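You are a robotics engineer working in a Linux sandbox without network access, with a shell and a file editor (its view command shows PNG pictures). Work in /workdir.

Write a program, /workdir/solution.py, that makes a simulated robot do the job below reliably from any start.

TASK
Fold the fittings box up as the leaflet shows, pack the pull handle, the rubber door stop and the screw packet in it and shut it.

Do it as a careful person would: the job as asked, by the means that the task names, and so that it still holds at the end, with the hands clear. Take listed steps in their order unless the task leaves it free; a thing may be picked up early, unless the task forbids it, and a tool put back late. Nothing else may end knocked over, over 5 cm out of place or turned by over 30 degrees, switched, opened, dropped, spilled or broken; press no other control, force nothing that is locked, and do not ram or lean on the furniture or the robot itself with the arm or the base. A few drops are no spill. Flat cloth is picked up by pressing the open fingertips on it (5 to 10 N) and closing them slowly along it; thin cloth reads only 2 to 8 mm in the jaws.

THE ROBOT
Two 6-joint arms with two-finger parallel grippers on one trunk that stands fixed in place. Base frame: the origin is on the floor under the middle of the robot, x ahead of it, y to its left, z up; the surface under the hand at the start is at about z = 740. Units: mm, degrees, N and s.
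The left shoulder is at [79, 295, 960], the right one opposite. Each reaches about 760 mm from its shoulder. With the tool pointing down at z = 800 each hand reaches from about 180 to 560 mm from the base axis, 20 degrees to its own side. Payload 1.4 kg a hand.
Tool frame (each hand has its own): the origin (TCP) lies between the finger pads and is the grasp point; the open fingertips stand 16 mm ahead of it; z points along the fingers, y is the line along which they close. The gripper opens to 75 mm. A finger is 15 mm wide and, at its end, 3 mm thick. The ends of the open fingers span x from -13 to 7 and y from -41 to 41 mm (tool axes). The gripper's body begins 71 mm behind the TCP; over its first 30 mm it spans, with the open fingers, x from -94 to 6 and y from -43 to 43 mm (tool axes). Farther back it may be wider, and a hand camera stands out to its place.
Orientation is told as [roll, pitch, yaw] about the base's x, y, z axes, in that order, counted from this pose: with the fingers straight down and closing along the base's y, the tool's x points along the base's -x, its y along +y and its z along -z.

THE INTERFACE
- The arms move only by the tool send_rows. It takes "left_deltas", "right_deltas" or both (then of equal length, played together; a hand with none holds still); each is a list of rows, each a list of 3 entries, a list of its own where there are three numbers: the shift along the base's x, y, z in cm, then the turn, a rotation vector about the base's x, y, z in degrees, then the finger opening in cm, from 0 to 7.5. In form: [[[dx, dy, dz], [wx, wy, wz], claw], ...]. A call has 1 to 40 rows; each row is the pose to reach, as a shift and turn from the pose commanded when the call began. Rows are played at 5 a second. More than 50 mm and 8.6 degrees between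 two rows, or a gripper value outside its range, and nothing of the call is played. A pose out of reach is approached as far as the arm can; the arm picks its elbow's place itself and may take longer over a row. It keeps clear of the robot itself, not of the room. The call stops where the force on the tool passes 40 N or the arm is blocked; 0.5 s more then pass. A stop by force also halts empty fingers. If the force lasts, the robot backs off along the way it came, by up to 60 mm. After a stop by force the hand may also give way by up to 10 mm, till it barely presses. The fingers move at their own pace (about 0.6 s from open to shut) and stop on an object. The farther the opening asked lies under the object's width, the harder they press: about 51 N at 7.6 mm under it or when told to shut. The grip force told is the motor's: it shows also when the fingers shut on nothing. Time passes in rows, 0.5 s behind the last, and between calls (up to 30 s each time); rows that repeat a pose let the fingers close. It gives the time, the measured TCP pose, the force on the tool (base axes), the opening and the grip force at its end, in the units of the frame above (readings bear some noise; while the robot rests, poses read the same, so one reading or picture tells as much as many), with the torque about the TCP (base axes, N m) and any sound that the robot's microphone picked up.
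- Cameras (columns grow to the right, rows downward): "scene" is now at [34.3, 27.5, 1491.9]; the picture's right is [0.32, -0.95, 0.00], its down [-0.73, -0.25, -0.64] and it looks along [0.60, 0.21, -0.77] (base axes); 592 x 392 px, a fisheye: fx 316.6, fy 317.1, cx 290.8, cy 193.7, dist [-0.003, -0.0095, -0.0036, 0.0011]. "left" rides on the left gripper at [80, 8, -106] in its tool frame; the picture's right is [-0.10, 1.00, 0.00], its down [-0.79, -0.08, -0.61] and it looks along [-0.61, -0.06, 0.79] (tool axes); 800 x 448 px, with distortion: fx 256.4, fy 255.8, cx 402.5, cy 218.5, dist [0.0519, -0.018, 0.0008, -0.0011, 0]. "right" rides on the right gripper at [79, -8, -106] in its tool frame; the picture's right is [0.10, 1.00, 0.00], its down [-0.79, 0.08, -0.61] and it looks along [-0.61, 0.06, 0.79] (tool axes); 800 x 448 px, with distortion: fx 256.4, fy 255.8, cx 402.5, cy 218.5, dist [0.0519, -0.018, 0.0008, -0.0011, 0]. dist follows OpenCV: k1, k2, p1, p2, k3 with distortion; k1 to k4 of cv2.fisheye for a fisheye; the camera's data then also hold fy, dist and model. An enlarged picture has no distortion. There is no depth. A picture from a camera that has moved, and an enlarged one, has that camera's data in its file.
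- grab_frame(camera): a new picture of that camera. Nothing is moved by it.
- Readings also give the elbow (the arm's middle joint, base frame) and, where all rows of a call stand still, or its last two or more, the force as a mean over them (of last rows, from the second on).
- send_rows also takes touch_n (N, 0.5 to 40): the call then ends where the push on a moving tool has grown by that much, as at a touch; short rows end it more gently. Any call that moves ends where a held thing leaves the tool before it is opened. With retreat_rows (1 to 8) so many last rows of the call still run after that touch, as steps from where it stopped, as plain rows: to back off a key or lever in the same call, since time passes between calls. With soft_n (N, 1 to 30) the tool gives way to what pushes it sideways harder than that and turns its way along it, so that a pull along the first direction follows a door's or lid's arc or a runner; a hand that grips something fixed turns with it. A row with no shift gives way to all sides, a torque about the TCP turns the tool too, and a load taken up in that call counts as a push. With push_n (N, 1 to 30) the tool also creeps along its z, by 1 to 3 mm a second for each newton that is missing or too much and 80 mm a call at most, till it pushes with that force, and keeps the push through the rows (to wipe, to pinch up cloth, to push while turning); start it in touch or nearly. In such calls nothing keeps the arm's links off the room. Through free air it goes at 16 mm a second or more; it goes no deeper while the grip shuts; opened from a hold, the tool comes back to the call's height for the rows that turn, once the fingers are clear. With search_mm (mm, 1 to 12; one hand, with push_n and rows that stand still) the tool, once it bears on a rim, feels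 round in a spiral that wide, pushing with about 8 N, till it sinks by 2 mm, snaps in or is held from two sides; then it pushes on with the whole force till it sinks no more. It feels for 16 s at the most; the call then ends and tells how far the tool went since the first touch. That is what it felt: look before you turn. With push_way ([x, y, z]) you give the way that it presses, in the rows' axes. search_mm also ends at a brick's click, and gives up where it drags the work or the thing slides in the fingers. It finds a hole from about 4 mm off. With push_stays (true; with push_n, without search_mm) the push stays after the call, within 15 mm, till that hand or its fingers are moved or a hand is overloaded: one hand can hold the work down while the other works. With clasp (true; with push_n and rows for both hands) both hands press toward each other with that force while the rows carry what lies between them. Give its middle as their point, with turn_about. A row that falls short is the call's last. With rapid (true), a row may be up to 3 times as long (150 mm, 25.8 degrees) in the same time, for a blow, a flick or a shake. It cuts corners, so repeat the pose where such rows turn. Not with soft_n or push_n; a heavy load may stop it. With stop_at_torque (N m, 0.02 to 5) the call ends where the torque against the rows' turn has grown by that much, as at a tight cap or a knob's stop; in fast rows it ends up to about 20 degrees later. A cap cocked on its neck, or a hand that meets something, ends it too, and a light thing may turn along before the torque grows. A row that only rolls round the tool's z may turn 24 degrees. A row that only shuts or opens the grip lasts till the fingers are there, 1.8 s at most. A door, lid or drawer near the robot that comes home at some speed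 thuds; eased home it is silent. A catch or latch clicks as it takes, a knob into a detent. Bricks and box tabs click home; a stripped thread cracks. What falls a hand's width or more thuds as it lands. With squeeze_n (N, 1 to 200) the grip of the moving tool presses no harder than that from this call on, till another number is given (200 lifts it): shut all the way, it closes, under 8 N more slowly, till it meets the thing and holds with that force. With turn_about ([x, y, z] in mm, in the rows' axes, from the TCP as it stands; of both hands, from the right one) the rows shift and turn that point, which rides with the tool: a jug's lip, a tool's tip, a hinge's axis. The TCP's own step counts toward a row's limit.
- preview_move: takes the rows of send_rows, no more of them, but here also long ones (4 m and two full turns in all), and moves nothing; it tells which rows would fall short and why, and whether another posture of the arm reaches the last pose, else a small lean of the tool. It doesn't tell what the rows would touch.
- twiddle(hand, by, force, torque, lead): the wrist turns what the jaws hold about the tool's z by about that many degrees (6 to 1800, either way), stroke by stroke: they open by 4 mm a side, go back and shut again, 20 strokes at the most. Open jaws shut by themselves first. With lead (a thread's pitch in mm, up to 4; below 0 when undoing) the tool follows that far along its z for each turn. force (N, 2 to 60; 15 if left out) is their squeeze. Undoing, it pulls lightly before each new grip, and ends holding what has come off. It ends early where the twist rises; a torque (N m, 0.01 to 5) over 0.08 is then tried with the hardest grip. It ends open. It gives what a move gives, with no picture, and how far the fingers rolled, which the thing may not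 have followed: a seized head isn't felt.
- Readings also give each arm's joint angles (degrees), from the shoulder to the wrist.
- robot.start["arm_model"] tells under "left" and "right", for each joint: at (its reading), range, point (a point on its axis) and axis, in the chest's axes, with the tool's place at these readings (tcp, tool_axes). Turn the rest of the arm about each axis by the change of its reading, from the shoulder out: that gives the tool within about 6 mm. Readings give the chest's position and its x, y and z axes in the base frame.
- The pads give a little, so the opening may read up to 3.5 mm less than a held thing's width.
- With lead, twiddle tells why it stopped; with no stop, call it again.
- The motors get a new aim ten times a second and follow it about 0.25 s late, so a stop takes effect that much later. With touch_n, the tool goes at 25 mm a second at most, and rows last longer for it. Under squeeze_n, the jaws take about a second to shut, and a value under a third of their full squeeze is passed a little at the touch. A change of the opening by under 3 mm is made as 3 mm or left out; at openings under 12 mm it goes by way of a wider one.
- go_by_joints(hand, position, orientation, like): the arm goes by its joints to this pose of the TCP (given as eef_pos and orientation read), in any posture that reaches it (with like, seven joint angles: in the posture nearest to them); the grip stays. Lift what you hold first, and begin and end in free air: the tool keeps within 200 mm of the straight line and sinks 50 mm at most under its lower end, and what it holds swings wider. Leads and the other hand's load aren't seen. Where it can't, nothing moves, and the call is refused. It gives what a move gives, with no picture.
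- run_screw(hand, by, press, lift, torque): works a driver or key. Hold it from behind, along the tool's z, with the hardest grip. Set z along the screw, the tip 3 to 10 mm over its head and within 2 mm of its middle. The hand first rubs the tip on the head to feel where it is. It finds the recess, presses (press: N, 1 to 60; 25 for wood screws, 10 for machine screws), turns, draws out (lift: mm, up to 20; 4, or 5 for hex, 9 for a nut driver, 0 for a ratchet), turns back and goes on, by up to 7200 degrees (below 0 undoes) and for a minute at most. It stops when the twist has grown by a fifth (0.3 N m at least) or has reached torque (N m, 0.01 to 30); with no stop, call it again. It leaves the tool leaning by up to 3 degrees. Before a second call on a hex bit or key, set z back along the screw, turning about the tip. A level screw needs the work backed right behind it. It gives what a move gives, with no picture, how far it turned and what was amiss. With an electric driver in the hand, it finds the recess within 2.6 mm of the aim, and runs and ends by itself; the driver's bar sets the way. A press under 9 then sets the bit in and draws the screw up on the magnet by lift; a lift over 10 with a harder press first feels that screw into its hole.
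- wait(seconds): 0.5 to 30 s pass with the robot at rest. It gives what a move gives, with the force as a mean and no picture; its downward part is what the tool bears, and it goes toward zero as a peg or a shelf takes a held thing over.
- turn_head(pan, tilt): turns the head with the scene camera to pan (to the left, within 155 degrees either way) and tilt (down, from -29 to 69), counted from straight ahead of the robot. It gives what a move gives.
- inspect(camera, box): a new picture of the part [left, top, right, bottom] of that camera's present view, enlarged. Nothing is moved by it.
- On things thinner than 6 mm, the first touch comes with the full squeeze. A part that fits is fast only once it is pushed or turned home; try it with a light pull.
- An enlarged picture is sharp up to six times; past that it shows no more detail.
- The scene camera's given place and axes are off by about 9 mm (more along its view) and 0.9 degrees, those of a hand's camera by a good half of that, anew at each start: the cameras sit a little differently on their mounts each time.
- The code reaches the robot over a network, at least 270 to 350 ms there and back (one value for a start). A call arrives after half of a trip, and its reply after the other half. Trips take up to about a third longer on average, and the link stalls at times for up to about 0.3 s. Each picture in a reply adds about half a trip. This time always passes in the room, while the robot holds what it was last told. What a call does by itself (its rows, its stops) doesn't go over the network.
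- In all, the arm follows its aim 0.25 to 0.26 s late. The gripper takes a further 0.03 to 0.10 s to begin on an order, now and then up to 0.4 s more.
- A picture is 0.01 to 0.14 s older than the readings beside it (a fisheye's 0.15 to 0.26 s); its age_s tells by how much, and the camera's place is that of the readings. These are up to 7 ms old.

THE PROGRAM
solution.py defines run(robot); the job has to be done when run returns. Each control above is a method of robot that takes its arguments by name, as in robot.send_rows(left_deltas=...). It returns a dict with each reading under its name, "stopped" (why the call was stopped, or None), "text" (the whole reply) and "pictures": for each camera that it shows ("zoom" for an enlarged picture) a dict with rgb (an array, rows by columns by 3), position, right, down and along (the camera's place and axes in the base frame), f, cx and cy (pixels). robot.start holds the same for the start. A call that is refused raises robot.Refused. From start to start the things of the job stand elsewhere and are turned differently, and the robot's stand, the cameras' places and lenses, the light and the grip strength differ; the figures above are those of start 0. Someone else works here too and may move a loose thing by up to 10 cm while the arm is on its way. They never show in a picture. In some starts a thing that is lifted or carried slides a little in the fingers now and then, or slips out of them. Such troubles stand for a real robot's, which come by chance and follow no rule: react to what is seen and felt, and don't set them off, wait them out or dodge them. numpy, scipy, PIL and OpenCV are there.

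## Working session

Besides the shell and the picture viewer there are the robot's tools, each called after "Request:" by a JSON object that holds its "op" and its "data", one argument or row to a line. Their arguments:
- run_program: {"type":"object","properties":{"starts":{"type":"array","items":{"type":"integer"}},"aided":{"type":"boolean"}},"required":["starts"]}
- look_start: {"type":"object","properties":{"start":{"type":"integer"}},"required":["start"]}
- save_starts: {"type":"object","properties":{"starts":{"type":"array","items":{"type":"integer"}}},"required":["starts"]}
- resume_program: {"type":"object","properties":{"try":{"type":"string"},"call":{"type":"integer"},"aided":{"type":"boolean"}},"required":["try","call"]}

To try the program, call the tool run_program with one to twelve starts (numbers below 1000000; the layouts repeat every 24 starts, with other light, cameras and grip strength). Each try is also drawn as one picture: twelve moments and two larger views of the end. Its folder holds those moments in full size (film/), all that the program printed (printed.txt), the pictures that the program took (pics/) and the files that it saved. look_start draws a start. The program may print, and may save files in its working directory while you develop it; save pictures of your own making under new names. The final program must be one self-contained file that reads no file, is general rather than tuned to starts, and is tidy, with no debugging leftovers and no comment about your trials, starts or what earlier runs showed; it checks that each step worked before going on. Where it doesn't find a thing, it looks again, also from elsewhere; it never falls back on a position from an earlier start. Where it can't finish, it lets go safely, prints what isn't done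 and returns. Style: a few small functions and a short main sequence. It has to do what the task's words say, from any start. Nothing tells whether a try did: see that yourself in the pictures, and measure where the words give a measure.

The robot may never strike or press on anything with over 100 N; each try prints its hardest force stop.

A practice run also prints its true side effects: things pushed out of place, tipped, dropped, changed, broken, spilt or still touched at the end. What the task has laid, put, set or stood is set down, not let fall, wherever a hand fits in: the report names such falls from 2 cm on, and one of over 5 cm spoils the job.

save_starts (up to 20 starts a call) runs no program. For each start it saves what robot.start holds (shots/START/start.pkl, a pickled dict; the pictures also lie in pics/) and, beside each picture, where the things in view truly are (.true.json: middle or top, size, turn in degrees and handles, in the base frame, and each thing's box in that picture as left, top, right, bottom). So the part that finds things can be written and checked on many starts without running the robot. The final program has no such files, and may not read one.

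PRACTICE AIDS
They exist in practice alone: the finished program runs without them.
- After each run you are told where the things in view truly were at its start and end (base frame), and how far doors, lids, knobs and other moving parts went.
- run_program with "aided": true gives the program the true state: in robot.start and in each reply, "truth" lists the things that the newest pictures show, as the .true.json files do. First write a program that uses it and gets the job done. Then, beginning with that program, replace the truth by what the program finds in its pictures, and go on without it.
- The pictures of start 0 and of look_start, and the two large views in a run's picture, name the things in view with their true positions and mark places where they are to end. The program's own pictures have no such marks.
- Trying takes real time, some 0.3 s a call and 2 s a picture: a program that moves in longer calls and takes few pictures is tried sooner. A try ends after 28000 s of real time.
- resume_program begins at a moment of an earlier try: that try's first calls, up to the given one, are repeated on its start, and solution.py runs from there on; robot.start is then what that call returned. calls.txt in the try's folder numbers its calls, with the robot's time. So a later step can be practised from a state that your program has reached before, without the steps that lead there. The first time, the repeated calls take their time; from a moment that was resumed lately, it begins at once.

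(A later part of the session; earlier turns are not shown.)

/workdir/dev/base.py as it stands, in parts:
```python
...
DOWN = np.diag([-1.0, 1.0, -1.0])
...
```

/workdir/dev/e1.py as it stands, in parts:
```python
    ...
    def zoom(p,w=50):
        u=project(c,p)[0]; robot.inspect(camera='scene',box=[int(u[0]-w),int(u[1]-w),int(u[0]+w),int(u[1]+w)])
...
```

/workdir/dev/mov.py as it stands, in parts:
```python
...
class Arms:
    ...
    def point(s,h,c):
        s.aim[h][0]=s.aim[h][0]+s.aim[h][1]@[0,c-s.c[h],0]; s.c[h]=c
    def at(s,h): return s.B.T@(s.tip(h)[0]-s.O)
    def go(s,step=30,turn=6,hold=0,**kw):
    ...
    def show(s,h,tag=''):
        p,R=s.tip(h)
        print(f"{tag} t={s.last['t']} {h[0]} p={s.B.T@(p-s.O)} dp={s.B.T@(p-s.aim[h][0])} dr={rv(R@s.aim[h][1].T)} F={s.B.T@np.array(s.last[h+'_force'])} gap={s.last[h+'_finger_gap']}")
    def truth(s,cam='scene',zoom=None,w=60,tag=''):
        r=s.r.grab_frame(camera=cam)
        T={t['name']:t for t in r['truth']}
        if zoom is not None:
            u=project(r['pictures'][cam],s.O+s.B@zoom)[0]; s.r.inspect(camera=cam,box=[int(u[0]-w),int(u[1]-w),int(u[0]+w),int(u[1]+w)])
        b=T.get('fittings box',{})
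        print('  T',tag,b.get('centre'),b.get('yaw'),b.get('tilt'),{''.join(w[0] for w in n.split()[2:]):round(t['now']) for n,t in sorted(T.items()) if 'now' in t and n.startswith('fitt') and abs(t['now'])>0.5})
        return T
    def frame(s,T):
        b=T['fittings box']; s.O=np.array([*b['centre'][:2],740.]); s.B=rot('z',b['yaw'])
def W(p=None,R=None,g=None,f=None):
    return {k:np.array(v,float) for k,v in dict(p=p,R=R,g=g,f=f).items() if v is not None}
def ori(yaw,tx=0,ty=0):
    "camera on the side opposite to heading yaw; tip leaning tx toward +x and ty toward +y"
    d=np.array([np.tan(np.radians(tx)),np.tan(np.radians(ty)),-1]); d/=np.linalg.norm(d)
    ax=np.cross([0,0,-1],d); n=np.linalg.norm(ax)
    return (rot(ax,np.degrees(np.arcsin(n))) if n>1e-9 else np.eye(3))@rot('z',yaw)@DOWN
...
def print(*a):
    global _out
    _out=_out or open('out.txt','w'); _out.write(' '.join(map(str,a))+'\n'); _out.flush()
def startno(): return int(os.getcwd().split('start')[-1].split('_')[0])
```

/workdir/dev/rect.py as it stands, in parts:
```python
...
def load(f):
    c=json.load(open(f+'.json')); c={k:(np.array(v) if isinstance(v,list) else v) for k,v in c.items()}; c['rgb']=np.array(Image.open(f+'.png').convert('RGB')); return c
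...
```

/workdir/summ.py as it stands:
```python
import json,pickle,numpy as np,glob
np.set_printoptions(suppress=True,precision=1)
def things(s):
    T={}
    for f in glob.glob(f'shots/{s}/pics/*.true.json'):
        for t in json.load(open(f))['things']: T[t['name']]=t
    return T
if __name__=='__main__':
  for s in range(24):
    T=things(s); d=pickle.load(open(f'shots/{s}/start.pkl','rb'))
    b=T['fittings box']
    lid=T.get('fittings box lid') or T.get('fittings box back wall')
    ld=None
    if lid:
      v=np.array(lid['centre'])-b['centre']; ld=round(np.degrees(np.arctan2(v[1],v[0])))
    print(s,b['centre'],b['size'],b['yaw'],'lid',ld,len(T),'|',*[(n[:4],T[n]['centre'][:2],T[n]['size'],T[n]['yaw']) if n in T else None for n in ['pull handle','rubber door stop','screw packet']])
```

View /workdir/m.png

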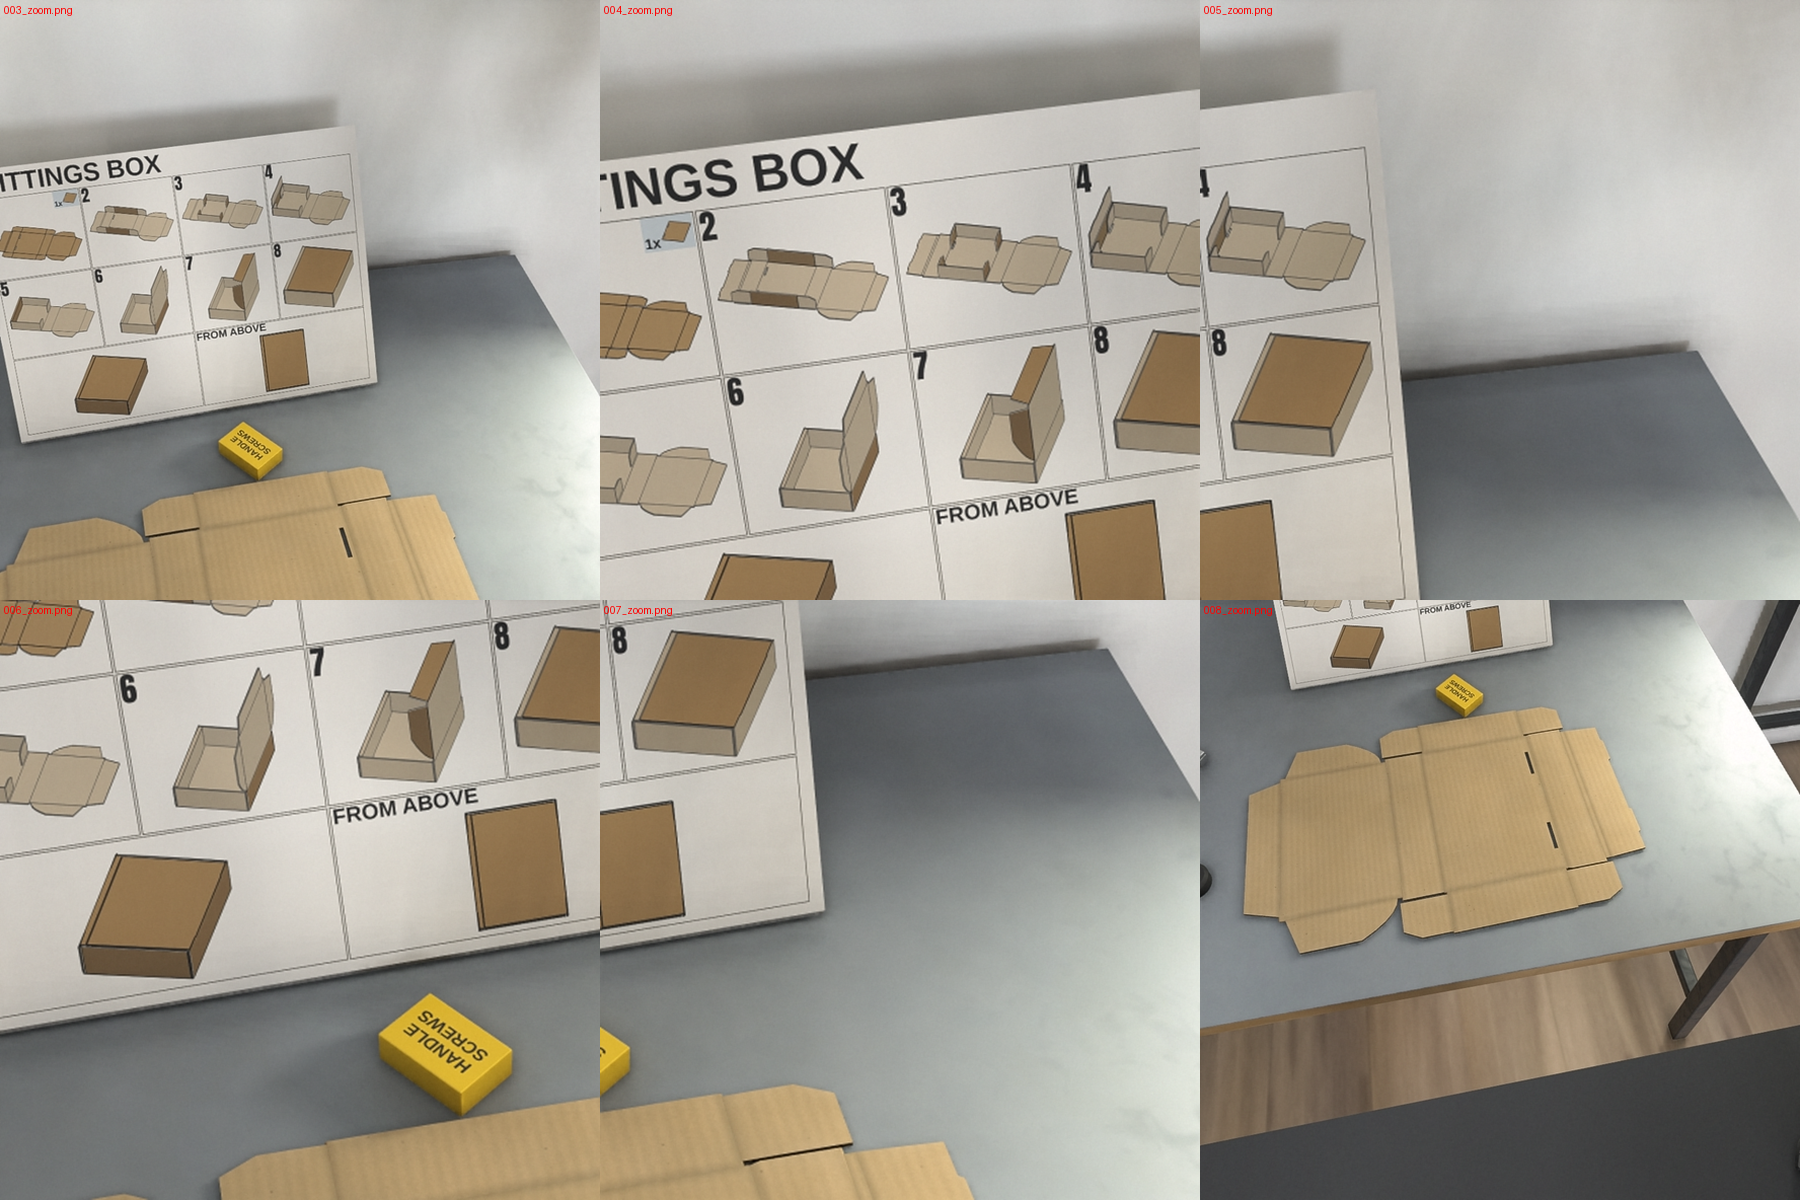

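```bash
cd /workdir && cat dev/pnp.py dev/cal.py dev/rect.py | head -200
cat > dev/e5.py <<'EOF'
def run(robot):
    N,S,A=[(12,14,70),(15,20,70),(15,20,45)][startno()//24]
    b=Arms(robot); robot.turn_head(pan=-10,tilt=65); b.frame(b.truth()); h='right'
    R=ori(90)
    b.go(left=W([-100,330,200],DOWN,75),right=W([0,0,100],R,g=75))
    b.go(right=W([0,0,20],R))
    b.go(step=6,right=[W([0,0,3],R),W(f=[0,0,-6])])
    b.go(step=15,right=W([-100,-30,3],R,f=[-2,0,-6])); b.show(h)
    b.go(right=W([-100,-30,40],R)); b.frame(b.truth())
    b.point(h,30)
    R=ori(90,-2.8,0)
    b.go(right=W([96,0,20],R,g=60))
    b.go(step=6,right=[W([96,0,2],R),W(f=[0,0,-8])]); b.show(h); b.truth(h)
    b.go(right=W(g=0,f=[0,0,-N]),hold=5,squeeze_n=S); b.show(h); b.truth(h)
    for a in (5,12,20,30,45,60,70):
        if a>A: break
        b.point(h,b.last['right_finger_gap']/2); p=b.at(h)
        b.go(step=14,right=W(p,ori(90,a,0),f=[0,0,-N])); b.show(h,a); print(b.last['right_wrist_torque']); b.truth(h)
        if b.last['right_finger_gap']<35: break
    p=b.at(h); g=b.last['right_finger_gap']
    b.truth('scene',zoom=[100,0,0])
    b.go(right=W(g=min(75,g+14)),hold=3); b.show(h); b.truth(h)
    b.go(right=W(p+[-20,0,60],g=75)); b.truth(h)
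    robot.wait(seconds=10); b.truth('scene',zoom=[100,0,0])
EOF
cat dev/base.py dev/mov.py dev/e5.py > solution.py
```

```text
import pickle,glob
from base import *
from scipy.optimize import least_squares
from scipy.ndimage import map_coordinates
HALF=[(0,310),(81,310),(92,268.7),(97.5,268.7),(97.5,262.5),(138,247.5),(138,178),(129,159),(117,143),(105,134),(97.5,133),(97.5,126),(104,131),(139,131),(149,111),(149,73.5),(150.5,73.5),(150.5,-73.5),(147.5,-73.5),(147.5,-113),(138,-131),(104,-131),(99,-133),(96.5,-178),(72,-178),(71,-181),(39,-181),(38,-178),(0,-178)]
OUT=np.array(HALF+[(-x,y) for x,y in HALF[::-1]],float)
def samples(poly,step=6):
    P,T=[],[]
    for a,b in zip(poly,poly[1:]):
        L=np.linalg.norm(b-a)
        if L<11: continue
        n=int(L/step)
        for k in range(n): P.append(a+(b-a)*(k+.5)/n); T.append((b-a)/L)
    return np.array(P),np.array(T)
def cardness(rgb):
    f=cv2.GaussianBlur(rgb.astype(np.float32),(0,0),.7); return (f[...,0]-f[...,2])
def moved(c,x,about):
    R=Rot.from_rotvec(np.radians(x[3:6])).as_matrix(); d=dict(c)
    d['position']=about+x[:3]+R@(c['position']-about)
    for k in ('right','down','along'): d[k]=R@c[k]
    return d
def boxpose(T):
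    M={'':(0,0),' lid':(0,197.4),' inner wall':(0,-157),' left side':(-126,0),' right side':(126,0),' front wall':(0,-101.4),' back wall':(0,101),' lid flap':(0,288.8),' wall top':(0,-129.4)}
    A=np.array([v for k,v in M.items() if 'fittings box'+k in T])@[1,1j]; B=np.array([T['fittings box'+k]['centre'][:2] for k in M if 'fittings box'+k in T])@[1,1j]
    r=((B-B.mean())*np.conj(A-A.mean())).sum(); r/=abs(r); o=B.mean()-r*A.mean()
    return np.array([o.real,o.imag,740]),rot('z',np.degrees(np.angle(r)))
def fit(c,O,B,about):
    P,T=samples(OUT); P=np.c_[P,np.full(len(P),3)]@B.T+O; N=np.c_[-T[:,1],T[:,0],0*T[:,0]]@B.T
    im=cardness(c['rgb']); x=np.zeros(6); g=c['rgb'].astype(float).mean(2)
    for w in (30,20,12,6,4,3):
        d=moved(c,x,about); u=project(d,P); n=project(d,P+N)-u; t=project(d,P+np.cross(N,[0,0,1]))-u
        m=np.c_[-t[:,1],t[:,0]]; m/=np.linalg.norm(m,axis=1)[:,None]; n=m*np.sign((m*n).sum(1))[:,None]
        Z=(P-d['position']); ok=(Z@d['along']>.45*np.linalg.norm(Z,axis=1))&(u>3).all(1)&(u<[im.shape[1]-4,im.shape[0]-4]).all(1)
        s=np.arange(-w-1,w+1.01,.25); L=u[:,None]+s[None,:,None]*n[:,None]
        v=map_coordinates(im,[L[...,1],L[...,0]],order=1,mode='nearest'); e=v[:,:-8]-v[:,8:]; k=e.argmax(1); ok&=e.max(1)>20
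        hit=u+n*s[4:-4][k][:,None]
        f=lambda y:np.r_[((project(moved(c,y,about),P[ok])-hit[ok])*n[ok]).sum(1),y/[10,10,10,4,4,4]]
        r=least_squares(f,x,loss='cauchy',f_scale=w/6); x=r.x
    return x,np.median(np.abs(r.fun)),ok.sum(),hit[ok]
if __name__=='__main__':
  for f in sorted(glob.glob('../runs/005*/log.pkl')):
    _,pics=pickle.load(open(f,'rb')); T={t['name']:t for p in pics for t in p[3]}; O,B=boxpose(T); print(f); ims=[]
    for H in ('left','right'):
      for h,(p,R),c,_ in pics:
        if h!=H: continue
        tip=p+R@[3,0,16]; x,res,n,hit=fit(c,O,B,tip)
        print(h[0],ik(h,p,R).round(),'dtip',x[:3],'drot',x[3:],'| tool',R.T@x[:3],R.T@x[3:],round(res,2),n)
from pnp import *
import os
if not os.path.exists('cal.pkl'):
  D={}
  for f in sorted(glob.glob('../runs/005*/log.pkl')):
    log,pics=pickle.load(open(f,'rb')); T={t['name']:t for p in pics for t in p[3]}; O,B=boxpose(T)
    for i,(h,(p,R),c,_) in enumerate(pics):
        tip=p+R@[3,0,16]; x,res,n,hit=fit(c,O,B,tip); L=log[2+8*(i//2)][1][h]
        if res<.3: D.setdefault((f,h),[]).append((ik(h,p,R),x,L[0]-L[1]))
  pickle.dump(D,open('cal.pkl','wb'))
D=pickle.load(open('cal.pkl','rb'))
def J6(h,q):
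    def t(q): p,R=fk(h,q); return p+R@[3,0,16],R
    p,R=t(q); return np.array([np.r_[t(q+e*.01)[0]-p,rv(t(q+e*.01)[1]@R.T)]/.01 for e in np.eye(6)]).T
def grav(h,q):
    def U(q):
        R=np.eye(3); p=np.zeros(3); u=0
        for a,l,m in zip(q[1:4],([0,0,264],[-60,0,245],[.9,0,73.6]),(1.47,.98,.47)):
            R=R@rot('y',a); u+=m*(p+R@l*.5)[2]; p=p+R@l
        R=R@rot('x',q[4])@rot('z',q[5])
        return (u+.4*(p+R@[0,0,35])[2]+.6*(p+R@[10,0,100])[2])*9.81e-3
    return np.array([(U(q+e*.01)-U(q))/np.radians(.01) for e in np.eye(6)])
for (f,h),L in D.items():
    A=[];y=[];w=np.array([1,1,1,4,4,4])
    for q,x,e in L:
        J=J6(h,q); R=fk(h,q)[1]; g=-grav(h,q)
        M=np.zeros((6,6)); M[:3,:3]=R; M[3:,3:]=R; M[:3,3:]=np.array([np.cross(R[:,k],R@[-77,0,122])*np.pi/180 for k in range(3)]).T
        A.append(np.c_[J,M,(J*g)[:,1:4],(J*np.tanh(g/.05))[:,3:]]*w[:,None]); y.append(x*w)
    A=np.vstack(A);y=np.hstack(y); sd=np.r_[[1,1,1,2,2,2],[3]*3,[.4]*3,[.2]*3,[.5]*3]
    z=np.linalg.solve(A.T@A+np.diag(sd**-2.),A.T@y); r=(y-A@z).reshape(-1,6)/w
    np.set_printoptions(precision=2)
    print(h,'off',z[:6],'cam',z[6:12],'sag',z[12:15],'play',z[15:],'\n   res',r.std(0))
import json
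from base import *
from PIL import Image
R='../runs/004_start1/pics/'
def load(f):
    c=json.load(open(f+'.json')); c={k:(np.array(v) if isinstance(v,list) else v) for k,v in c.items()}; c['rgb']=np.array(Image.open(f+'.png').convert('RGB')); return c
if __name__=='__main__':
  out=[]
  for f,(v0,v1) in ((R+'004_zoom',(-140,140)),(R+'005_zoom',(70,330)),('../runs/003_start1/pics/008_zoom',(-200,-60))):
    c=load(f); S=2.5
    u,v=np.meshgrid(np.arange(160,-160,-1/S),np.arange(v1,v0,-1/S),indexing='ij')
    P=np.stack([u,v,0*u],-1).reshape(-1,3)@rot('z',2.05).T+[489,-105,743]
    m=project(c,P).astype(np.float32).reshape(*u.shape,2)
    im=cv2.remap(c['rgb'],m[...,0],m[...,1],cv2.INTER_CUBIC)
    out.append(im)
  Image.fromarray(np.hstack([out[1],out[0],out[2]])).save('../m.png')
```

Request:
{"op": "run_program", "data": {
  "starts": [12,36,60],
  "aided": true
}}

```text
start 12: the program ran to its end; ended at 50 s after 30 calls; force stops 0; side effects: none; picture: runs/013_start12/film.png
truly, at the start (base frame, mm): fittings box middle [447.0, -42.0, 741.0], turned 2.0 degrees; pull handle middle [635.0, 328.0, 750.0], turned 116.0 degrees; fittings box inside top [447.0, -41.0, 743.0], turned 2.0 degrees; rubber door stop middle [421.0, 350.0, 750.0], turned -3.0 degrees; screw packet middle [433.0, -299.0, 750.0], turned 149.0 degrees; fittings box left lid wing middle [324.0, 153.0, 741.0], turned to 0.0 degrees (shut 90.0, open 0.0); fittings box left side middle [321.0, -47.0, 741.0], turned to 0.0 degrees (shut 90.0, open 0.0); fittings box left back ear middle [317.0, 54.0, 741.0], turned to 0.0 degrees (shut 90.0, open 0.0); fittings box left front ear middle [325.0, -149.0, 741.0], turned to -0.0 degrees (shut 90.0, open 0.0); fittings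 box lid middle [440.0, 155.0, 741.0], turned to 0.0 degrees (shut 90.0, open 0.0); fittings box lid flap middle [436.0, 246.0, 741.0], turned to 0.0 degrees (shut 90.0, open 0.0); fittings box back wall middle [443.0, 59.0, 741.0], turned to -0.0 degrees (shut 90.0, open 0.0); fittings box front wall middle [451.0, -144.0, 741.0], turned to -0.0 degrees (shut 90.0, open 0.0); fittings box wall top middle [452.0, -171.0, 741.0], turned to -0.0 degrees (shut 90.0, open 0.0); fittings box inner wall middle [453.0, -199.0, 741.0], turned to -0.0 degrees (shut 90.0, open 0.0); fittings box right lid wing middle [555.0, 162.0, 741.0], turned to 0.0 degrees (shut 90.0, open 0.0)
truly, at the end (base frame, mm): fittings box middle [377.0, -70.0, 742.0], turned -1.0 degrees; pull handle middle [635.0, 328.0, 750.0], turned 116.0 degrees; fittings box inside top [377.0, -68.0, 743.0], turned -1.0 degrees; rubber door stop middle [421.0, 350.0, 750.0], turned -3.0 degrees; screw packet middle [433.0, -299.0, 750.0], turned 149.0 degrees; fittings box right side middle [503.0, -72.0, 744.0], turned to 5.1 degrees (shut 90.0, open 0.0); fittings box right back ear middle [505.0, 29.0, 744.0], turned to 0.0 degrees (shut 90.0, open 0.0); fittings box right front ear middle [501.0, -174.0, 744.0], turned to 0.0 degrees (shut 90.0, open 0.0); fittings box back wall middle [379.0, 32.0, 742.0], turned to 0.0 degrees (shut 90.0, open 0.0); fittings box front wall middle [375.0, -171.0, 742.0], turned to 0.0 degrees (shut 90.0, open 0.0); fittings box wall top middle [375.0, -199.0, 742.0], turned to 0.0 degrees (shut 90.0, open 0.0); fittings box inner wall middle [374.0, -226.0, 742.0], turned to 0.0 degrees (shut 90.0, open 0.0); fittings box right lid wing middle [497.0, 129.0, 742.0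], turned to 0.0 degrees (shut 90.0, open 0.0); fittings box lid middle [381.0, 128.0, 742.0], turned to -0.0 degrees (shut 90.0, open 0.0); fittings box lid flap middle [383.0, 219.0, 741.0], turned to 0.0 degrees (shut 90.0, open 0.0); fittings box left side middle [251.0, -67.0, 742.0], turned to 0.0 degrees (shut 90.0, open 0.0)
truly, parts that move: fittings box left lid wing turns from 90 (shut) to 0 (open) degrees: 0 at the start, 0 to 0 on the way, 0 at the end; fittings box left side turns from 90 (shut) to 0 (open) degrees: 0 at the start, 0 to 0 on the way, 0 at the end; fittings box left back ear turns from 90 (shut) to 0 (open) degrees: 0 at the start, 0 to 0 on the way, 0 at the end; fittings box left front ear turns from 90 (shut) to 0 (open) degrees: -0 at the start, -0 to -0 on the way, 0 at the end; fittings box lid turns from 90 (shut) to 0 (open) degrees: 0 at the start, 0 to 0 on the way, -0 at the end; fittings box lid flap turns from 90 (shut) to 0 (open) degrees: 0 at the start, 0 to 0 on the way, 0 at the end; fittings box back wall turns from 90 (shut) to 0 (open) degrees: -0 at the start, -0 to -0 on the way, 0 at the end; fittings box front wall turns from 90 (shut) to 0 (open) degrees: -0 at the start, -0 to -0 on the way, 0 at the end

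start 36: the program ran to its end; ended at 46 s after 24 calls; force stops 0; side effects: none; picture: runs/013_start36/film.png
truly, at the start (base frame, mm): fittings box middle [447.0, -42.0, 741.0], turned 2.0 degrees; pull handle middle [635.0, 328.0, 750.0], turned 116.0 degrees; fittings box inside top [447.0, -41.0, 743.0], turned 2.0 degrees; rubber door stop middle [421.0, 350.0, 750.0], turned -3.0 degrees; screw packet middle [433.0, -299.0, 750.0], turned 149.0 degrees; fittings box left front ear middle [325.0, -149.0, 741.0], turned to -0.0 degrees (shut 90.0, open 0.0); fittings box left side middle [321.0, -47.0, 741.0], turned to 0.0 degrees (shut 90.0, open 0.0); fittings box lid flap middle [436.0, 246.0, 741.0], turned to 0.0 degrees (shut 90.0, open 0.0); fittings box left lid wing middle [324.0, 153.0, 741.0], turned to 0.0 degrees (shut 90.0, open 0.0); fittings box lid middle [440.0, 155.0, 741.0], turned to 0.0 degrees (shut 90.0, open 0.0); fittings box front wall middle [451.0, -144.0, 741.0], turned to -0.0 degrees (shut 90.0, open 0.0); fittings box wall top middle [452.0, -171.0, 741.0], turned to -0.0 degrees (shut 90.0, open 0.0); fittings box left back ear middle [317.0, 54.0, 741.0], turned to 0.0 degrees (shut 90.0, open 0.0); fittings box inner wall middle [453.0, -199.0, 741.0], turned to -0.0 degrees (shut 90.0, open 0.0); fittings box back wall middle [443.0, 59.0, 741.0], turned to -0.0 degrees (shut 90.0, open 0.0); fittings box right lid wing middle [555.0, 162.0, 741.0], turned to 0.0 degrees (shut 90.0, open 0.0)
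truly, at the end (base frame, mm): fittings box middle [372.0, -67.0, 742.0], turned -2.0 degrees; pull handle middle [635.0, 328.0, 750.0], turned 116.0 degrees; fittings box inside top [372.0, -65.0, 743.0], turned -2.0 degrees; rubber door stop middle [421.0, 350.0, 750.0], turned -3.0 degrees; screw packet middle [433.0, -299.0, 750.0], turned 149.0 degrees; fittings box right side middle [498.0, -72.0, 742.0], turned to 0.0 degrees (shut 90.0, open 0.0); fittings box right front ear middle [493.0, -174.0, 742.0], turned to 0.1 degrees (shut 90.0, open 0.0); fittings box right back ear middle [502.0, 29.0, 742.0], turned to 0.1 degrees (shut 90.0, open 0.0); fittings box front wall middle [367.0, -168.0, 741.0], turned to 0.0 degrees (shut 90.0, open 0.0); fittings box back wall middle [376.0, 34.0, 742.0], turned to -0.0 degrees (shut 90.0, open 0.0); fittings box wall top middle [366.0, -196.0, 742.0], turned to 0.0 degrees (shut 90.0, open 0.0); fittings box inner wall middle [365.0, -223.0, 742.0], turned to 0.0 degrees (shut 90.0, open 0.0); fittings box right lid wing middle [495.0, 128.0, 742.0], turned to 0.0 degrees (shut 90.0, open 0.0); fittings box lid flap middle [384.0, 222.0, 741.0], turned to 0.0 degrees (shut 90.0, open 0.0); fittings box lid middle [380.0, 130.0, 741.0], turned to 0.0 degrees (shut 90.0, open 0.0); box leaflet middle [742.0, -124.0, 873.0], turned -92.0 degrees
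truly, parts that move: fittings box left front ear turns from 90 (shut) to 0 (open) degrees: -0 at the start, -0 to -0 on the way, 0 at the end; fittings box left side turns from 90 (shut) to 0 (open) degrees: 0 at the start, 0 to 0 on the way, 0 at the end; fittings box lid flap turns from 90 (shut) to 0 (open) degrees: 0 at the start, 0 to 0 on the way, 0 at the end; fittings box left lid wing turns from 90 (shut) to 0 (open) degrees: 0 at the start, 0 to 0 on the way, 0 at the end; fittings box lid turns from 90 (shut) to 0 (open) degrees: 0 at the start, 0 to 0 on the way, 0 at the end; fittings box front wall turns from 90 (shut) to 0 (open) degrees: -0 at the start, -0 to -0 on the way, 0 at the end; fittings box wall top turns from 90 (shut) to 0 (open) degrees: -0 at the start, -0 to -0 on the way, 0 at the end; fittings box left back ear turns from 90 (shut) to 0 (open) degrees: 0 at the start, 0 to 0 on the way, 0 at the end

start 60: the program ran to its end; ended at 54 s after 32 calls; force stops 0; side effects: none; picture: runs/013_start60/film.png
truly, at the start (base frame, mm): fittings box middle [447.0, -42.0, 741.0], turned 2.0 degrees; pull handle middle [635.0, 328.0, 750.0], turned 116.0 degrees; fittings box inside top [447.0, -41.0, 743.0], turned 2.0 degrees; rubber door stop middle [421.0, 350.0, 750.0], turned -3.0 degrees; screw packet middle [433.0, -299.0, 750.0], turned 149.0 degrees; fittings box left lid wing middle [324.0, 153.0, 741.0], turned to 0.0 degrees (shut 90.0, open 0.0); fittings box lid middle [440.0, 155.0, 741.0], turned to 0.0 degrees (shut 90.0, open 0.0); fittings box lid flap middle [436.0, 246.0, 741.0], turned to 0.0 degrees (shut 90.0, open 0.0); fittings box left back ear middle [317.0, 54.0, 741.0],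 turned to 0.0 degrees (shut 90.0, open 0.0); fittings box back wall middle [443.0, 59.0, 741.0], turned to -0.0 degrees (shut 90.0, open 0.0); fittings box right lid wing middle [555.0, 162.0, 741.0], turned to 0.0 degrees (shut 90.0, open 0.0); fittings box left side middle [321.0, -47.0, 741.0], turned to 0.0 degrees (shut 90.0, open 0.0); fittings box right back ear middle [569.0, 63.0, 741.0], turned to 0.0 degrees (shut 90.0, open 0.0); hanger screw middle [420.0, 503.0, 762.0], turned 0.0 degrees; fittings box right side middle [573.0, -38.0, 741.0], turned to 0.0 degrees (shut 90.0, open 0.0); fittings box left front ear middle [325.0, -149.0, 741.0], turned to -0.0 degrees (shut 90.0, open 0.0)
truly, at the end (base frame, mm): fittings box middle [380.0, -70.0, 742.0], turned -1.0 degrees; pull handle middle [635.0, 328.0, 750.0], turned 116.0 degrees; fittings box inside top [380.0, -68.0, 743.0], turned -1.0 degrees; rubber door stop middle [421.0, 350.0, 750.0], turned -3.0 degrees; screw packet middle [433.0, -299.0, 750.0], turned 149.0 degrees; fittings box right side middle [504.0, -71.0, 751.0], turned to 22.4 degrees (shut 90.0, open 0.0); fittings box right front ear middle [503.0, -173.0, 751.0], turned to 0.0 degrees (shut 90.0, open 0.0); fittings box right back ear middle [505.0, 30.0, 751.0], turned to 0.1 degrees (shut 90.0, open 0.0); fittings box front wall middle [379.0, -171.0, 742.0], turned to 0.0 degrees (shut 90.0, open 0.0); fittings box back wall middle [381.0, 32.0, 742.0], turned to 0.0 degrees (shut 90.0, open 0.0); fittings box wall top middle [378.0, -199.0, 742.0], turned to 0.0 degrees (shut 90.0, open 0.0); fittings box inner wall middle [378.0, -226.0, 742.0], turned to 0.0 degrees (shut 90.0, open 0.0); fittings box right lid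 wing middle [497.0, 130.0, 742.0], turned to 0.0 degrees (shut 90.0, open 0.0); fittings box left side middle [253.0, -69.0, 742.0], turned to 0.0 degrees (shut 90.0, open 0.0); fittings box lid flap middle [382.0, 219.0, 741.0], turned to 0.0 degrees (shut 90.0, open 0.0); fittings box lid middle [381.0, 128.0, 742.0], turned to -0.0 degrees (shut 90.0, open 0.0)
truly, parts that move: fittings box left lid wing turns from 90 (shut) to 0 (open) degrees: 0 at the start, 0 to 0 on the way, 0 at the end; fittings box lid turns from 90 (shut) to 0 (open) degrees: 0 at the start, 0 to 0 on the way, -0 at the end; fittings box lid flap turns from 90 (shut) to 0 (open) degrees: 0 at the start, 0 to 0 on the way, 0 at the end; fittings box left back ear turns from 90 (shut) to 0 (open) degrees: 0 at the start, 0 to 0 on the way, 0 at the end; fittings box back wall turns from 90 (shut) to 0 (open) degrees: -0 at the start, -0 to -0 on the way, 0 at the end; fittings box right lid wing turns from 90 (shut) to 0 (open) degrees: 0 at the start, 0 to 0 on the way, 0 at the end; fittings box left side turns from 90 (shut) to 0 (open) degrees: 0 at the start, 0 to 0 on the way, 0 at the end; fittings box right back ear turns from 90 (shut) to 0 (open) degrees: 0 at the start, 0 to 0.1 on the way, 0.1 at the end
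```

```bash
cd /workdir && cat runs/013_start12/out.txt; echo; cat runs/013_start60/out.txt
```

```text
  T  [447.0, -42.0, 741.0] 2.0 0 {}
 t=13.6 r p=[-93.6 -25.9   4.6] dp=[6.4 4.1 1.6] dr=[ 0.8 -1.4  0.3] F=[6.2 3.6 5.7] gap=74.8
  T  [379.0, -70.0, 742.0] -1.0 0 {}
REACH right [ 31.1  84.   13.1  85.3  -1.5 -57.9]
REACH right [ 31.1  84.   13.   85.4  -1.5 -57.9]
REACH right [ 31.1  84.6  13.6  84.2  -1.5 -57.9]
 t=20.3 r p=[99.  2.  3.] dp=[3. 2. 1.] dr=[ 0.4 -0.9  0.1] F=[2.8 2.1 6.9] gap=59.0
  T  [379.0, -70.0, 741.0] -1.0 0 {}
 t=23.0 r p=[94.7  2.5  1.5] dp=[-1.3  2.5 -0.5] dr=[0.6 0.2 0.1] F=[-2.3 -1.3 13.7] gap=46.0
  T  [380.0, -71.0, 741.0] -1.0 0 {}
5 t=25.1 r p=[100.4   4.8   2.1] dp=[-1.3  2.3  1.1] dr=[0.4 0.3 0.2] F=[ 4.5  3.9 11.9] gap=46.0
[-0.02, 0.5, 0.07]
  T  [380.0, -71.0, 741.0] -1.0 0 {'rs': 8}
12 t=27.1 r p=[100.2   5.6   1.8] dp=[-0.2  0.8 -0.4] dr=[0.4 0.1 0.1] F=[ 4.4  3.5 11.9] gap=45.8
[-0.01, 0.56, 0.05]
  T  [380.0, -71.0, 741.0] -1.0 0 {'rs': 15}
20 t=29.2 r p=[100.2   5.8   1.6] dp=[-0.1  0.2 -0.2] dr=[ 0.2 -0.  -0.1] F=[ 5.6  2.6 10.6] gap=45.2
[-0.04, 0.47, 0.03]
  T  [380.0, -71.0, 741.0] -1.0 0 {'rs': 23}
NOTE ['stopped in row 5 (right hand): the held thing left the tool; the commanded pose is now the measured one']
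30 t=31.8 r p=[98.   4.7 -1. ] dp=[0. 0. 0.] dr=[0. 0. 0.] F=[-0.6 -0.5  0.2] gap=25.8
[-0.03, -0.02, -0.03]
  T  [383.0, -70.0, 742.0] -1.0 0 {'rs': 5}
  T  [383.0, -70.0, 742.0] -1.0 0 {'rs': 5}
 t=35.1 r p=[102.1   6.5   1.2] dp=[4.1 1.8 2.3] dr=[ 0.3 -1.1 -0.1] F=[-0.4 -1.1  1.7] gap=39.6
  T  [382.0, -70.0, 741.0] -1.0 0 {'rs': 5}
  T  [377.0, -70.0, 742.0] -1.0 0 {'rs': 5}
  T  [377.0, -70.0, 742.0] -1.0 0 {'rs': 5}

  T  [447.0, -42.0, 741.0] 2.0 0 {}
 t=14.5 r p=[-95.3 -25.5   4.7] dp=[4.7 4.5 1.7] dr=[ 0.9 -1.2  0.3] F=[7.2 3.2 4.6] gap=74.6
  T  [380.0, -70.0, 742.0] -1.0 0 {}
REACH right [ 31.1  84.   12.3  86.1  -1.5 -57.9]
REACH right [ 31.1  84.   12.1  86.3  -1.5 -58. ]
REACH right [ 31.1  84.6  12.7  85.1  -1.5 -58. ]
REACH right [ 31.1  85.3  13.2  83.9  -1.5 -58. ]
REACH right [ 31.1  85.9  13.7  82.8  -1.5 -58. ]
REACH right [ 31.1  86.   13.7  82.7  -1.5 -58. ]
REACH right [ 31.1  86.   13.7  82.7  -1.5 -58. ]
REACH right [ 31.1  86.   13.7  82.7  -1.5 -58. ]
 t=21.7 r p=[91.  -3.8  2.4] dp=[-5.  -3.8  0.4] dr=[-1.1  1.   0.2] F=[-3.9 -0.8 12. ] gap=58.7
  T  [381.0, -70.0, 742.0] -1.0 0 {}
REACH right [ 31.1  86.   13.7  82.7  -1.5 -58. ]
REACH right [ 31.1  86.   13.7  82.7  -1.5 -58. ]
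REACH right [ 31.1  86.   13.7  82.7  -1.5 -58. ]
 t=24.5 r p=[96.5 -1.3  2. ] dp=[ 0.5 -1.3 -0. ] dr=[ 0. -0.  0.] F=[-1.7 -0.8 16.7] gap=45.6
  T  [381.0, -70.0, 742.0] -1.0 0 {'rs': 1}
5 t=26.6 r p=[100.9  -0.4   1.7] dp=[-2.8  0.9  0. ] dr=[0.1 0.5 0.2] F=[ 4.8  3.9 14. ] gap=44.2
[-0.11, 0.57, 0.01]
  T  [381.0, -70.0, 741.0] -1.0 0 {'rs': 8}
12 t=28.7 r p=[101.1   0.1   1.6] dp=[-0.5  0.5 -0.1] dr=[0.2 0.4 0.1] F=[ 3.8  3.5 13.8] gap=44.0
[-0.12, 0.57, -0.04]
  T  [381.0, -70.0, 741.0] -1.0 0 {'rs': 16}
20 t=30.7 r p=[100.7   0.4   1.4] dp=[-0.5  0.2 -0.1] dr=[0.4 0.1 0.1] F=[ 3.1  2.4 13.6] gap=44.0
[-0.04, 0.52, -0.03]
  T  [381.0, -70.0, 741.0] -1.0 0 {'rs': 24}
30 t=33.0 r p=[100.1   0.7   1. ] dp=[-0.7  0.3 -0.4] dr=[0.3 0.1 0. ] F=[ 4.3  3.7 13.2] gap=44.0
[-0.11, 0.42, 0.04]
  T  [381.0, -70.0, 741.0] -1.0 0 {'rs': 34}
45 t=35.6 r p=[99.2  0.6 -0.6] dp=[-0.9 -0.  -1.6] dr=[0.8 0.6 0.5] F=[ 2.3  1.2 13.1] gap=43.9
[0.01, 0.32, -0.08]
  T  [381.0, -70.0, 741.0] 0.0 0 {'rs': 49}
  T  [381.0, -70.0, 741.0] 0.0 0 {'rs': 49}
 t=39.1 r p=[104.6   1.    7.5] dp=[4.6 0.3 6.5] dr=[ 0.1 -1.6 -0.7] F=[-2.5 -3.4  2.8] gap=57.6
  T  [380.0, -70.0, 741.0] 0.0 0 {'rs': 22}
  T  [380.0, -70.0, 742.0] -1.0 0 {'rs': 22}
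  T  [380.0, -70.0, 742.0] -1.0 0 {'rs': 22}
```

```bash
cd /workdir && ls runs/013_start60/pics | tr '\n' ' '; python3 - <<'EOF'
from PIL import Image
import glob
fs=sorted(glob.glob('runs/013_start60/pics/*right.png'))
z=sorted(glob.glob('runs/013_start60/pics/*zoom.png'))
M=Image.new('RGB',(1600,1050))
M.paste(Image.open(fs[0]),(0,0)); M.paste(Image.open(fs[-1]),(800,0))
M.paste(Image.open(fs[-1]).crop((310,170,510,290)).resize((1000,600),Image.BICUBIC),(0,450))
M.paste(Image.open(z[0]).resize((600,600)),(1000,450)); print(Image.open(z[0]).size)
M.save('m.png')
import sys; sys.path.insert(0,'.')
from summ import things
print([things(s)['fittings box']['foot_top_z'][0] for s in range(24)])
EOF
```

```text
000_left.json 000_left.png 000_right.json 000_right.png 000_scene.json 000_scene.png 002_scene.json 002_scene.png 010_scene.json 010_scene.png 014_right.json 014_right.png 016_right.json 016_right.png 018_right.json 018_right.png 021_right.json 021_right.png 023_right.json 023_right.png 026_right.json 026_right.png 028_right.json 028_right.png 029_scene.json 029_scene.png 030_zoom.json 030_zoom.png 032_right.json 032_right.png 035_right.json 035_right.png 038_scene.json 038_scene.png 039_zoom.json 039_zoom.png (592, 592)
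[740.0, 740.0, 740.0, 740.0, 740.0, 740.0, 740.0, 740.0, 740.0, 740.0, 740.0, 740.0, 740.0, 740.0, 740.0, 740.0, 740.0, 740.0, 740.0, 740.0, 740.0, 740.0, 740.0, 740.0]
```

View /workdir/m.png

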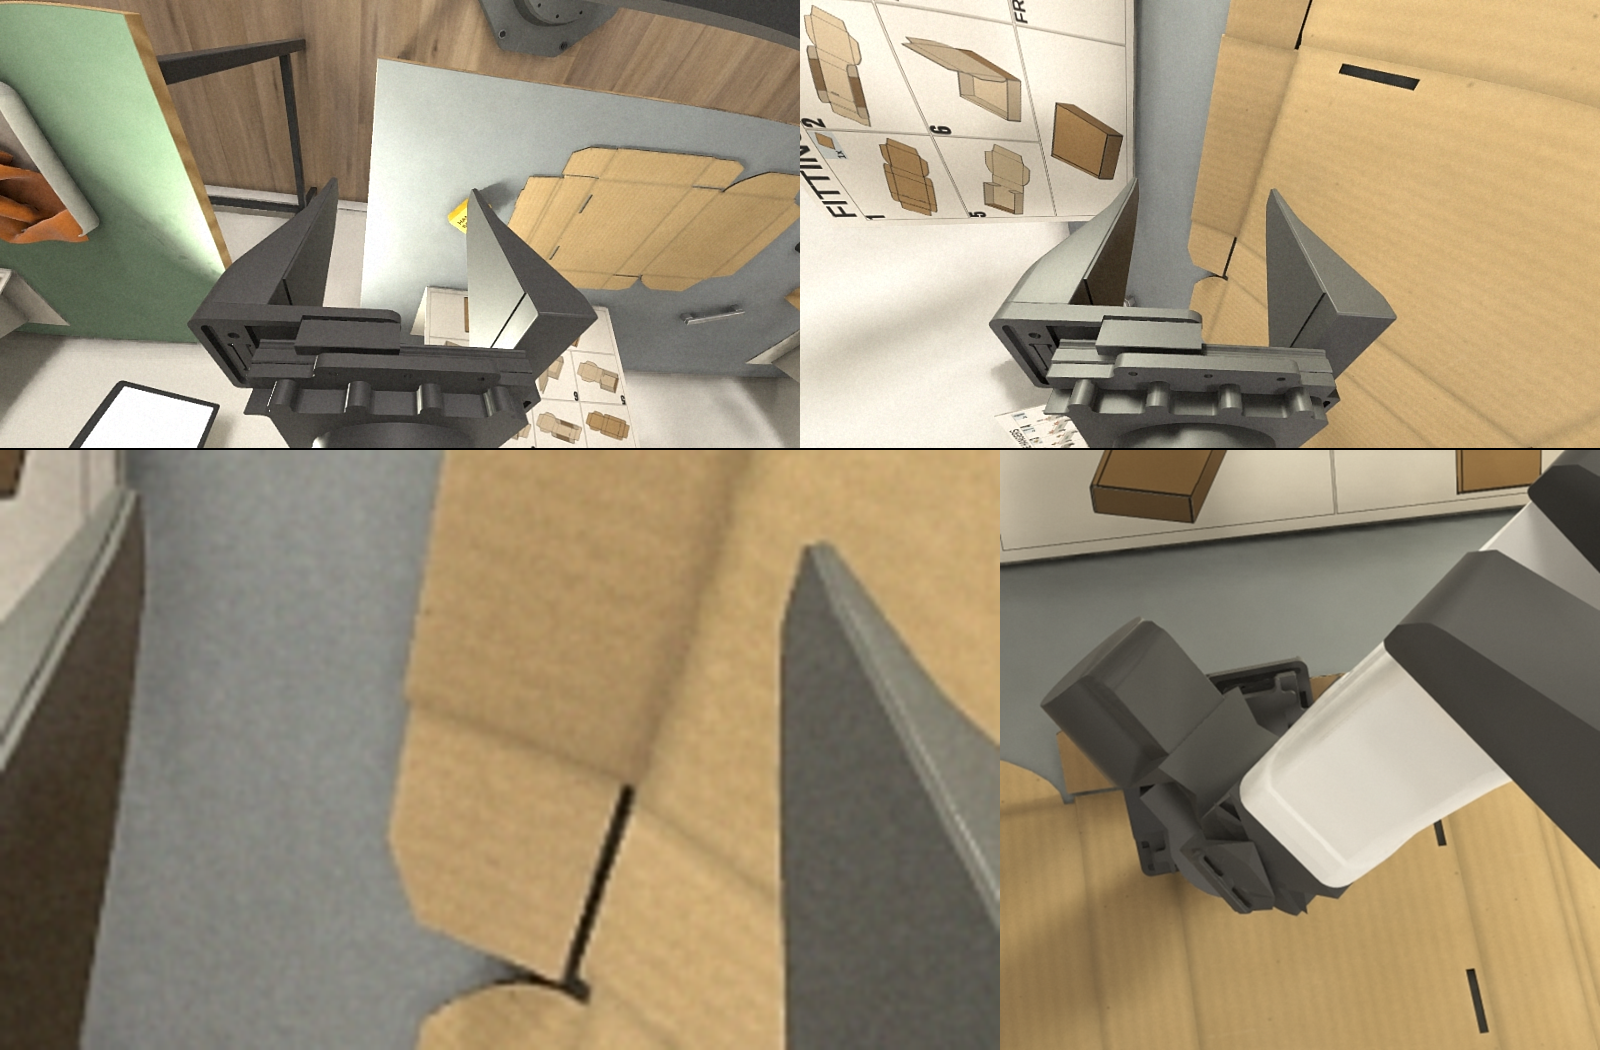

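```bash
cd /workdir/dev && python3 cal.py; cat e1.py | head -40; python3 - <<'EOF'
import pickle,glob
from base import *
from pnp import cardness
for f in sorted(glob.glob('../runs/005*/log.pkl')):
    log,pics=pickle.load(open(f,'rb'))
    print(len(pics),{k:(v if k!='rgb' else v.shape) for k,v in pics[0][2].items()})
    break
d=pickle.load(open('../shots/12/start.pkl','rb')); print(d.keys()); print({k:(v if k!='rgb' else v.shape) for k,v in d['pictures']['scene'].items()})
EOF
cat ../runs/013_start60/pics/030_zoom.json; head -20 ../runs/013_start60/calls.txt | cut -c1-200
```

```text
right off [ 0.64  3.24 -1.08  1.31  3.36  1.58] cam [-4.27 -2.93  1.4   0.34  0.24  0.18] sag [-0.14 -0.1   0.11] play [0.19 0.03 0.1 ] 
   res [0.78 2.59 0.96 0.23 0.23 0.14]
left off [ 0.31  1.49 -1.13  1.94 -0.23 -0.66] cam [-4.91 -1.05  5.76  0.08  0.19  0.01] sag [-0.07 -0.07  0.13] play [ 0.12 -0.   -0.02] 
   res [0.76 1.1  1.91 0.18 0.22 0.21]
left off [ 1.26  0.84 -1.2   3.04  1.4  -0.67] cam [-0.4   2.7   8.4   0.47  0.27 -0.13] sag [-0.03 -0.06  0.2 ] play [ 0.19 -0.01 -0.23] 
   res [1.2  2.41 1.22 0.22 0.28 0.16]
right off [ 0.62  0.22 -0.2  -0.33  0.75 -2.54] cam [-3.71 -2.98  0.4  -0.54 -0.14  0.01] sag [-0.03  0.09  0.13] play [-0.06  0.08 -0.01] 
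   res [0.99 1.27 0.66 0.2  0.16 0.14]
left off [ 0.35  0.24 -0.63  1.31 -0.33 -1.17] cam [-4.19  1.18  7.94 -0.09  0.23 -0.09] sag [0.01 0.01 0.1 ] play [ 0.09 -0.01 -0.05] 
   res [0.88 1.25 0.88 0.15 0.25 0.16]
right off [ 0.64  1.45 -0.75  0.32  0.98 -1.84] cam [-7.13 -3.68  6.85 -0.2   0.35  0.07] sag [-0.05 -0.    0.12] play [ 0.02  0.11 -0.06] 
   res [0.6  1.93 0.77 0.2  0.18 0.17]
def run(robot):
    b=Bot(robot)
    robot.turn_head(pan=0,tilt=55)
    c=robot.grab_frame(camera='scene')['pictures']['scene']
    r=b.go(right=(None,),hold=2); print(r['text'], r.keys(), r['pictures'].keys()); b.show('right')
    def zoom(p,w=50):
        u=project(c,p)[0]; robot.inspect(camera='scene',box=[int(u[0]-w),int(u[1]-w),int(u[0]+w),int(u[1]+w)])
    zoom([489,-105,741],60); zoom([485,90,741],60)
    # tool z along +y, tool x up / sideways
    Ra=np.array([[0,0,1],[1,0,0],[0,1,0]],float).T
    Ra=rot('x',60)@DOWN
    b.go(right=([400,-100,1050],Ra,75)); b.show('right'); zoom(b.read('right')[0]-Ra[:,2]*70,70)
    b.go(right=(None,None,0),hold=3); b.show('right'); zoom(b.read('right')[0]-Ra[:,2]*70,70)
    Ra=rot('x',70)@rot('z',90)@DOWN
    b.go(right=([400,0,1050],Ra,0)); b.show('right'); zoom(b.read('right')[0]-Ra[:,2]*70,70)
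    robot.grab_frame(camera='right')
    for a in (-40,-40,-50):
        Ra=Ra@rot('z',-a)
        b.go(right=([400,0,1050],Ra,0)); b.show('right'); zoom(b.read('right')[0]-Ra[:,2]*70,70)
    b.go(right=(None,None,75),hold=3); b.show('right'); zoom(b.read('right')[0]-Ra[:,2]*70,70)
    Ra=rot('z',30)@DOWN
    b.go(right=([480,-100,820],Ra,0)); b.show('right')
    for z in (800,780,770,765,760,755,750,745,740,735,730,740,750,760,770,780):
        b.go(right=([480,-100,z],Ra,0),hold=2); b.show('right',z)
    for d in ([2,0,0],[4,0,0],[8,0,0],[16,0,0],[8,0,0],[4,0,0],[0,0,0],[0,4,0],[0,8,0],[0,16,0],[0,8,0],[0,0,0]):
        b.go(right=(np.add([480,-100,790],d),Ra,0),hold=2); b.show('right',d)
    r=robot.grab_frame(camera='right'); print([t['name'] for t in r['truth']])
    r=robot.grab_frame(camera='scene'); print([t['name'] for t in r['truth']])
    r=b.go(right=([480,-100,850],)); print([t['name'] for t in r.get('truth',[])])
16 {'position': array([302.7, 280.4, 897. ]), 'right': array([ 0.4,  0.8, -0.4]), 'down': array([0.4, 0.2, 0.9]), 'along': array([ 0.8, -0.5, -0.2]), 'f': 256.4, 'cx': 402.5, 'cy': 218.5, 'fy': 255.8, 'dist': array([ 0.1, -0. ,  0. , -0. ,  0. ]), 'model': 'radial', 'age_s': 0.021, 'rgb': (448, 800, 3)}
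dict_keys(['stopped', 'text', 't', 'left_eef_pos', 'left_orientation', 'left_force', 'left_wrist_torque', 'left_finger_gap', 'left_gripper_force', 'left_joint angles', 'left_elbow', 'right_eef_pos', 'right_orientation', 'right_force', 'right_wrist_torque', 'right_finger_gap', 'right_gripper_force', 'right_joint angles', 'right_elbow', 'chest position', 'chest axes', 'head pan, tilt', 'pictures', 'arm_model'])
{'position': array([  14. ,   28.3, 1472.6]), 'right': array([ 0.4, -0.9,  0. ]), 'down': array([-0.8, -0.4, -0.4]), 'along': array([ 0.4,  0.2, -0.9]), 'f': 316.6, 'cx': 290.8, 'cy': 193.7, 'fy': 317.1, 'dist': array([-0., -0., -0.,  0.]), 'model': 'fisheye', 'age_s': 0.215, 'rgb': (392, 592, 3)}
{"position": [19.0, -11.5, 1472.4], "right": [-0.1738, -0.9848, 0.0], "down": [-0.8921, 0.1575, -0.4236], "along": [0.4172, -0.0736, -0.9058], "f": 1487.2, "cx": 335.3, "cy": 498.1, "age_s": 0.218}1 1.6 s turn_head
2 1.8 s grab_frame
3 7.9 s send_rows
4 9.9 s send_rows
5 11.9 s send_rows
6 14.5 s send_rows
7 16.1 s send_rows
8 16.4 s grab_frame
9 19.7 s send_rows
10 21.7 s send_rows
11 21.9 s grab_frame
12 24.5 s send_rows
13 24.8 s grab_frame
14 26.6 s send_rows
15 26.8 s grab_frame
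16 28.7 s send_rows
17 29.0 s grab_frame
18 30.7 s send_rows
19 31.0 s grab_frame
20 33.0 s send_rows
```

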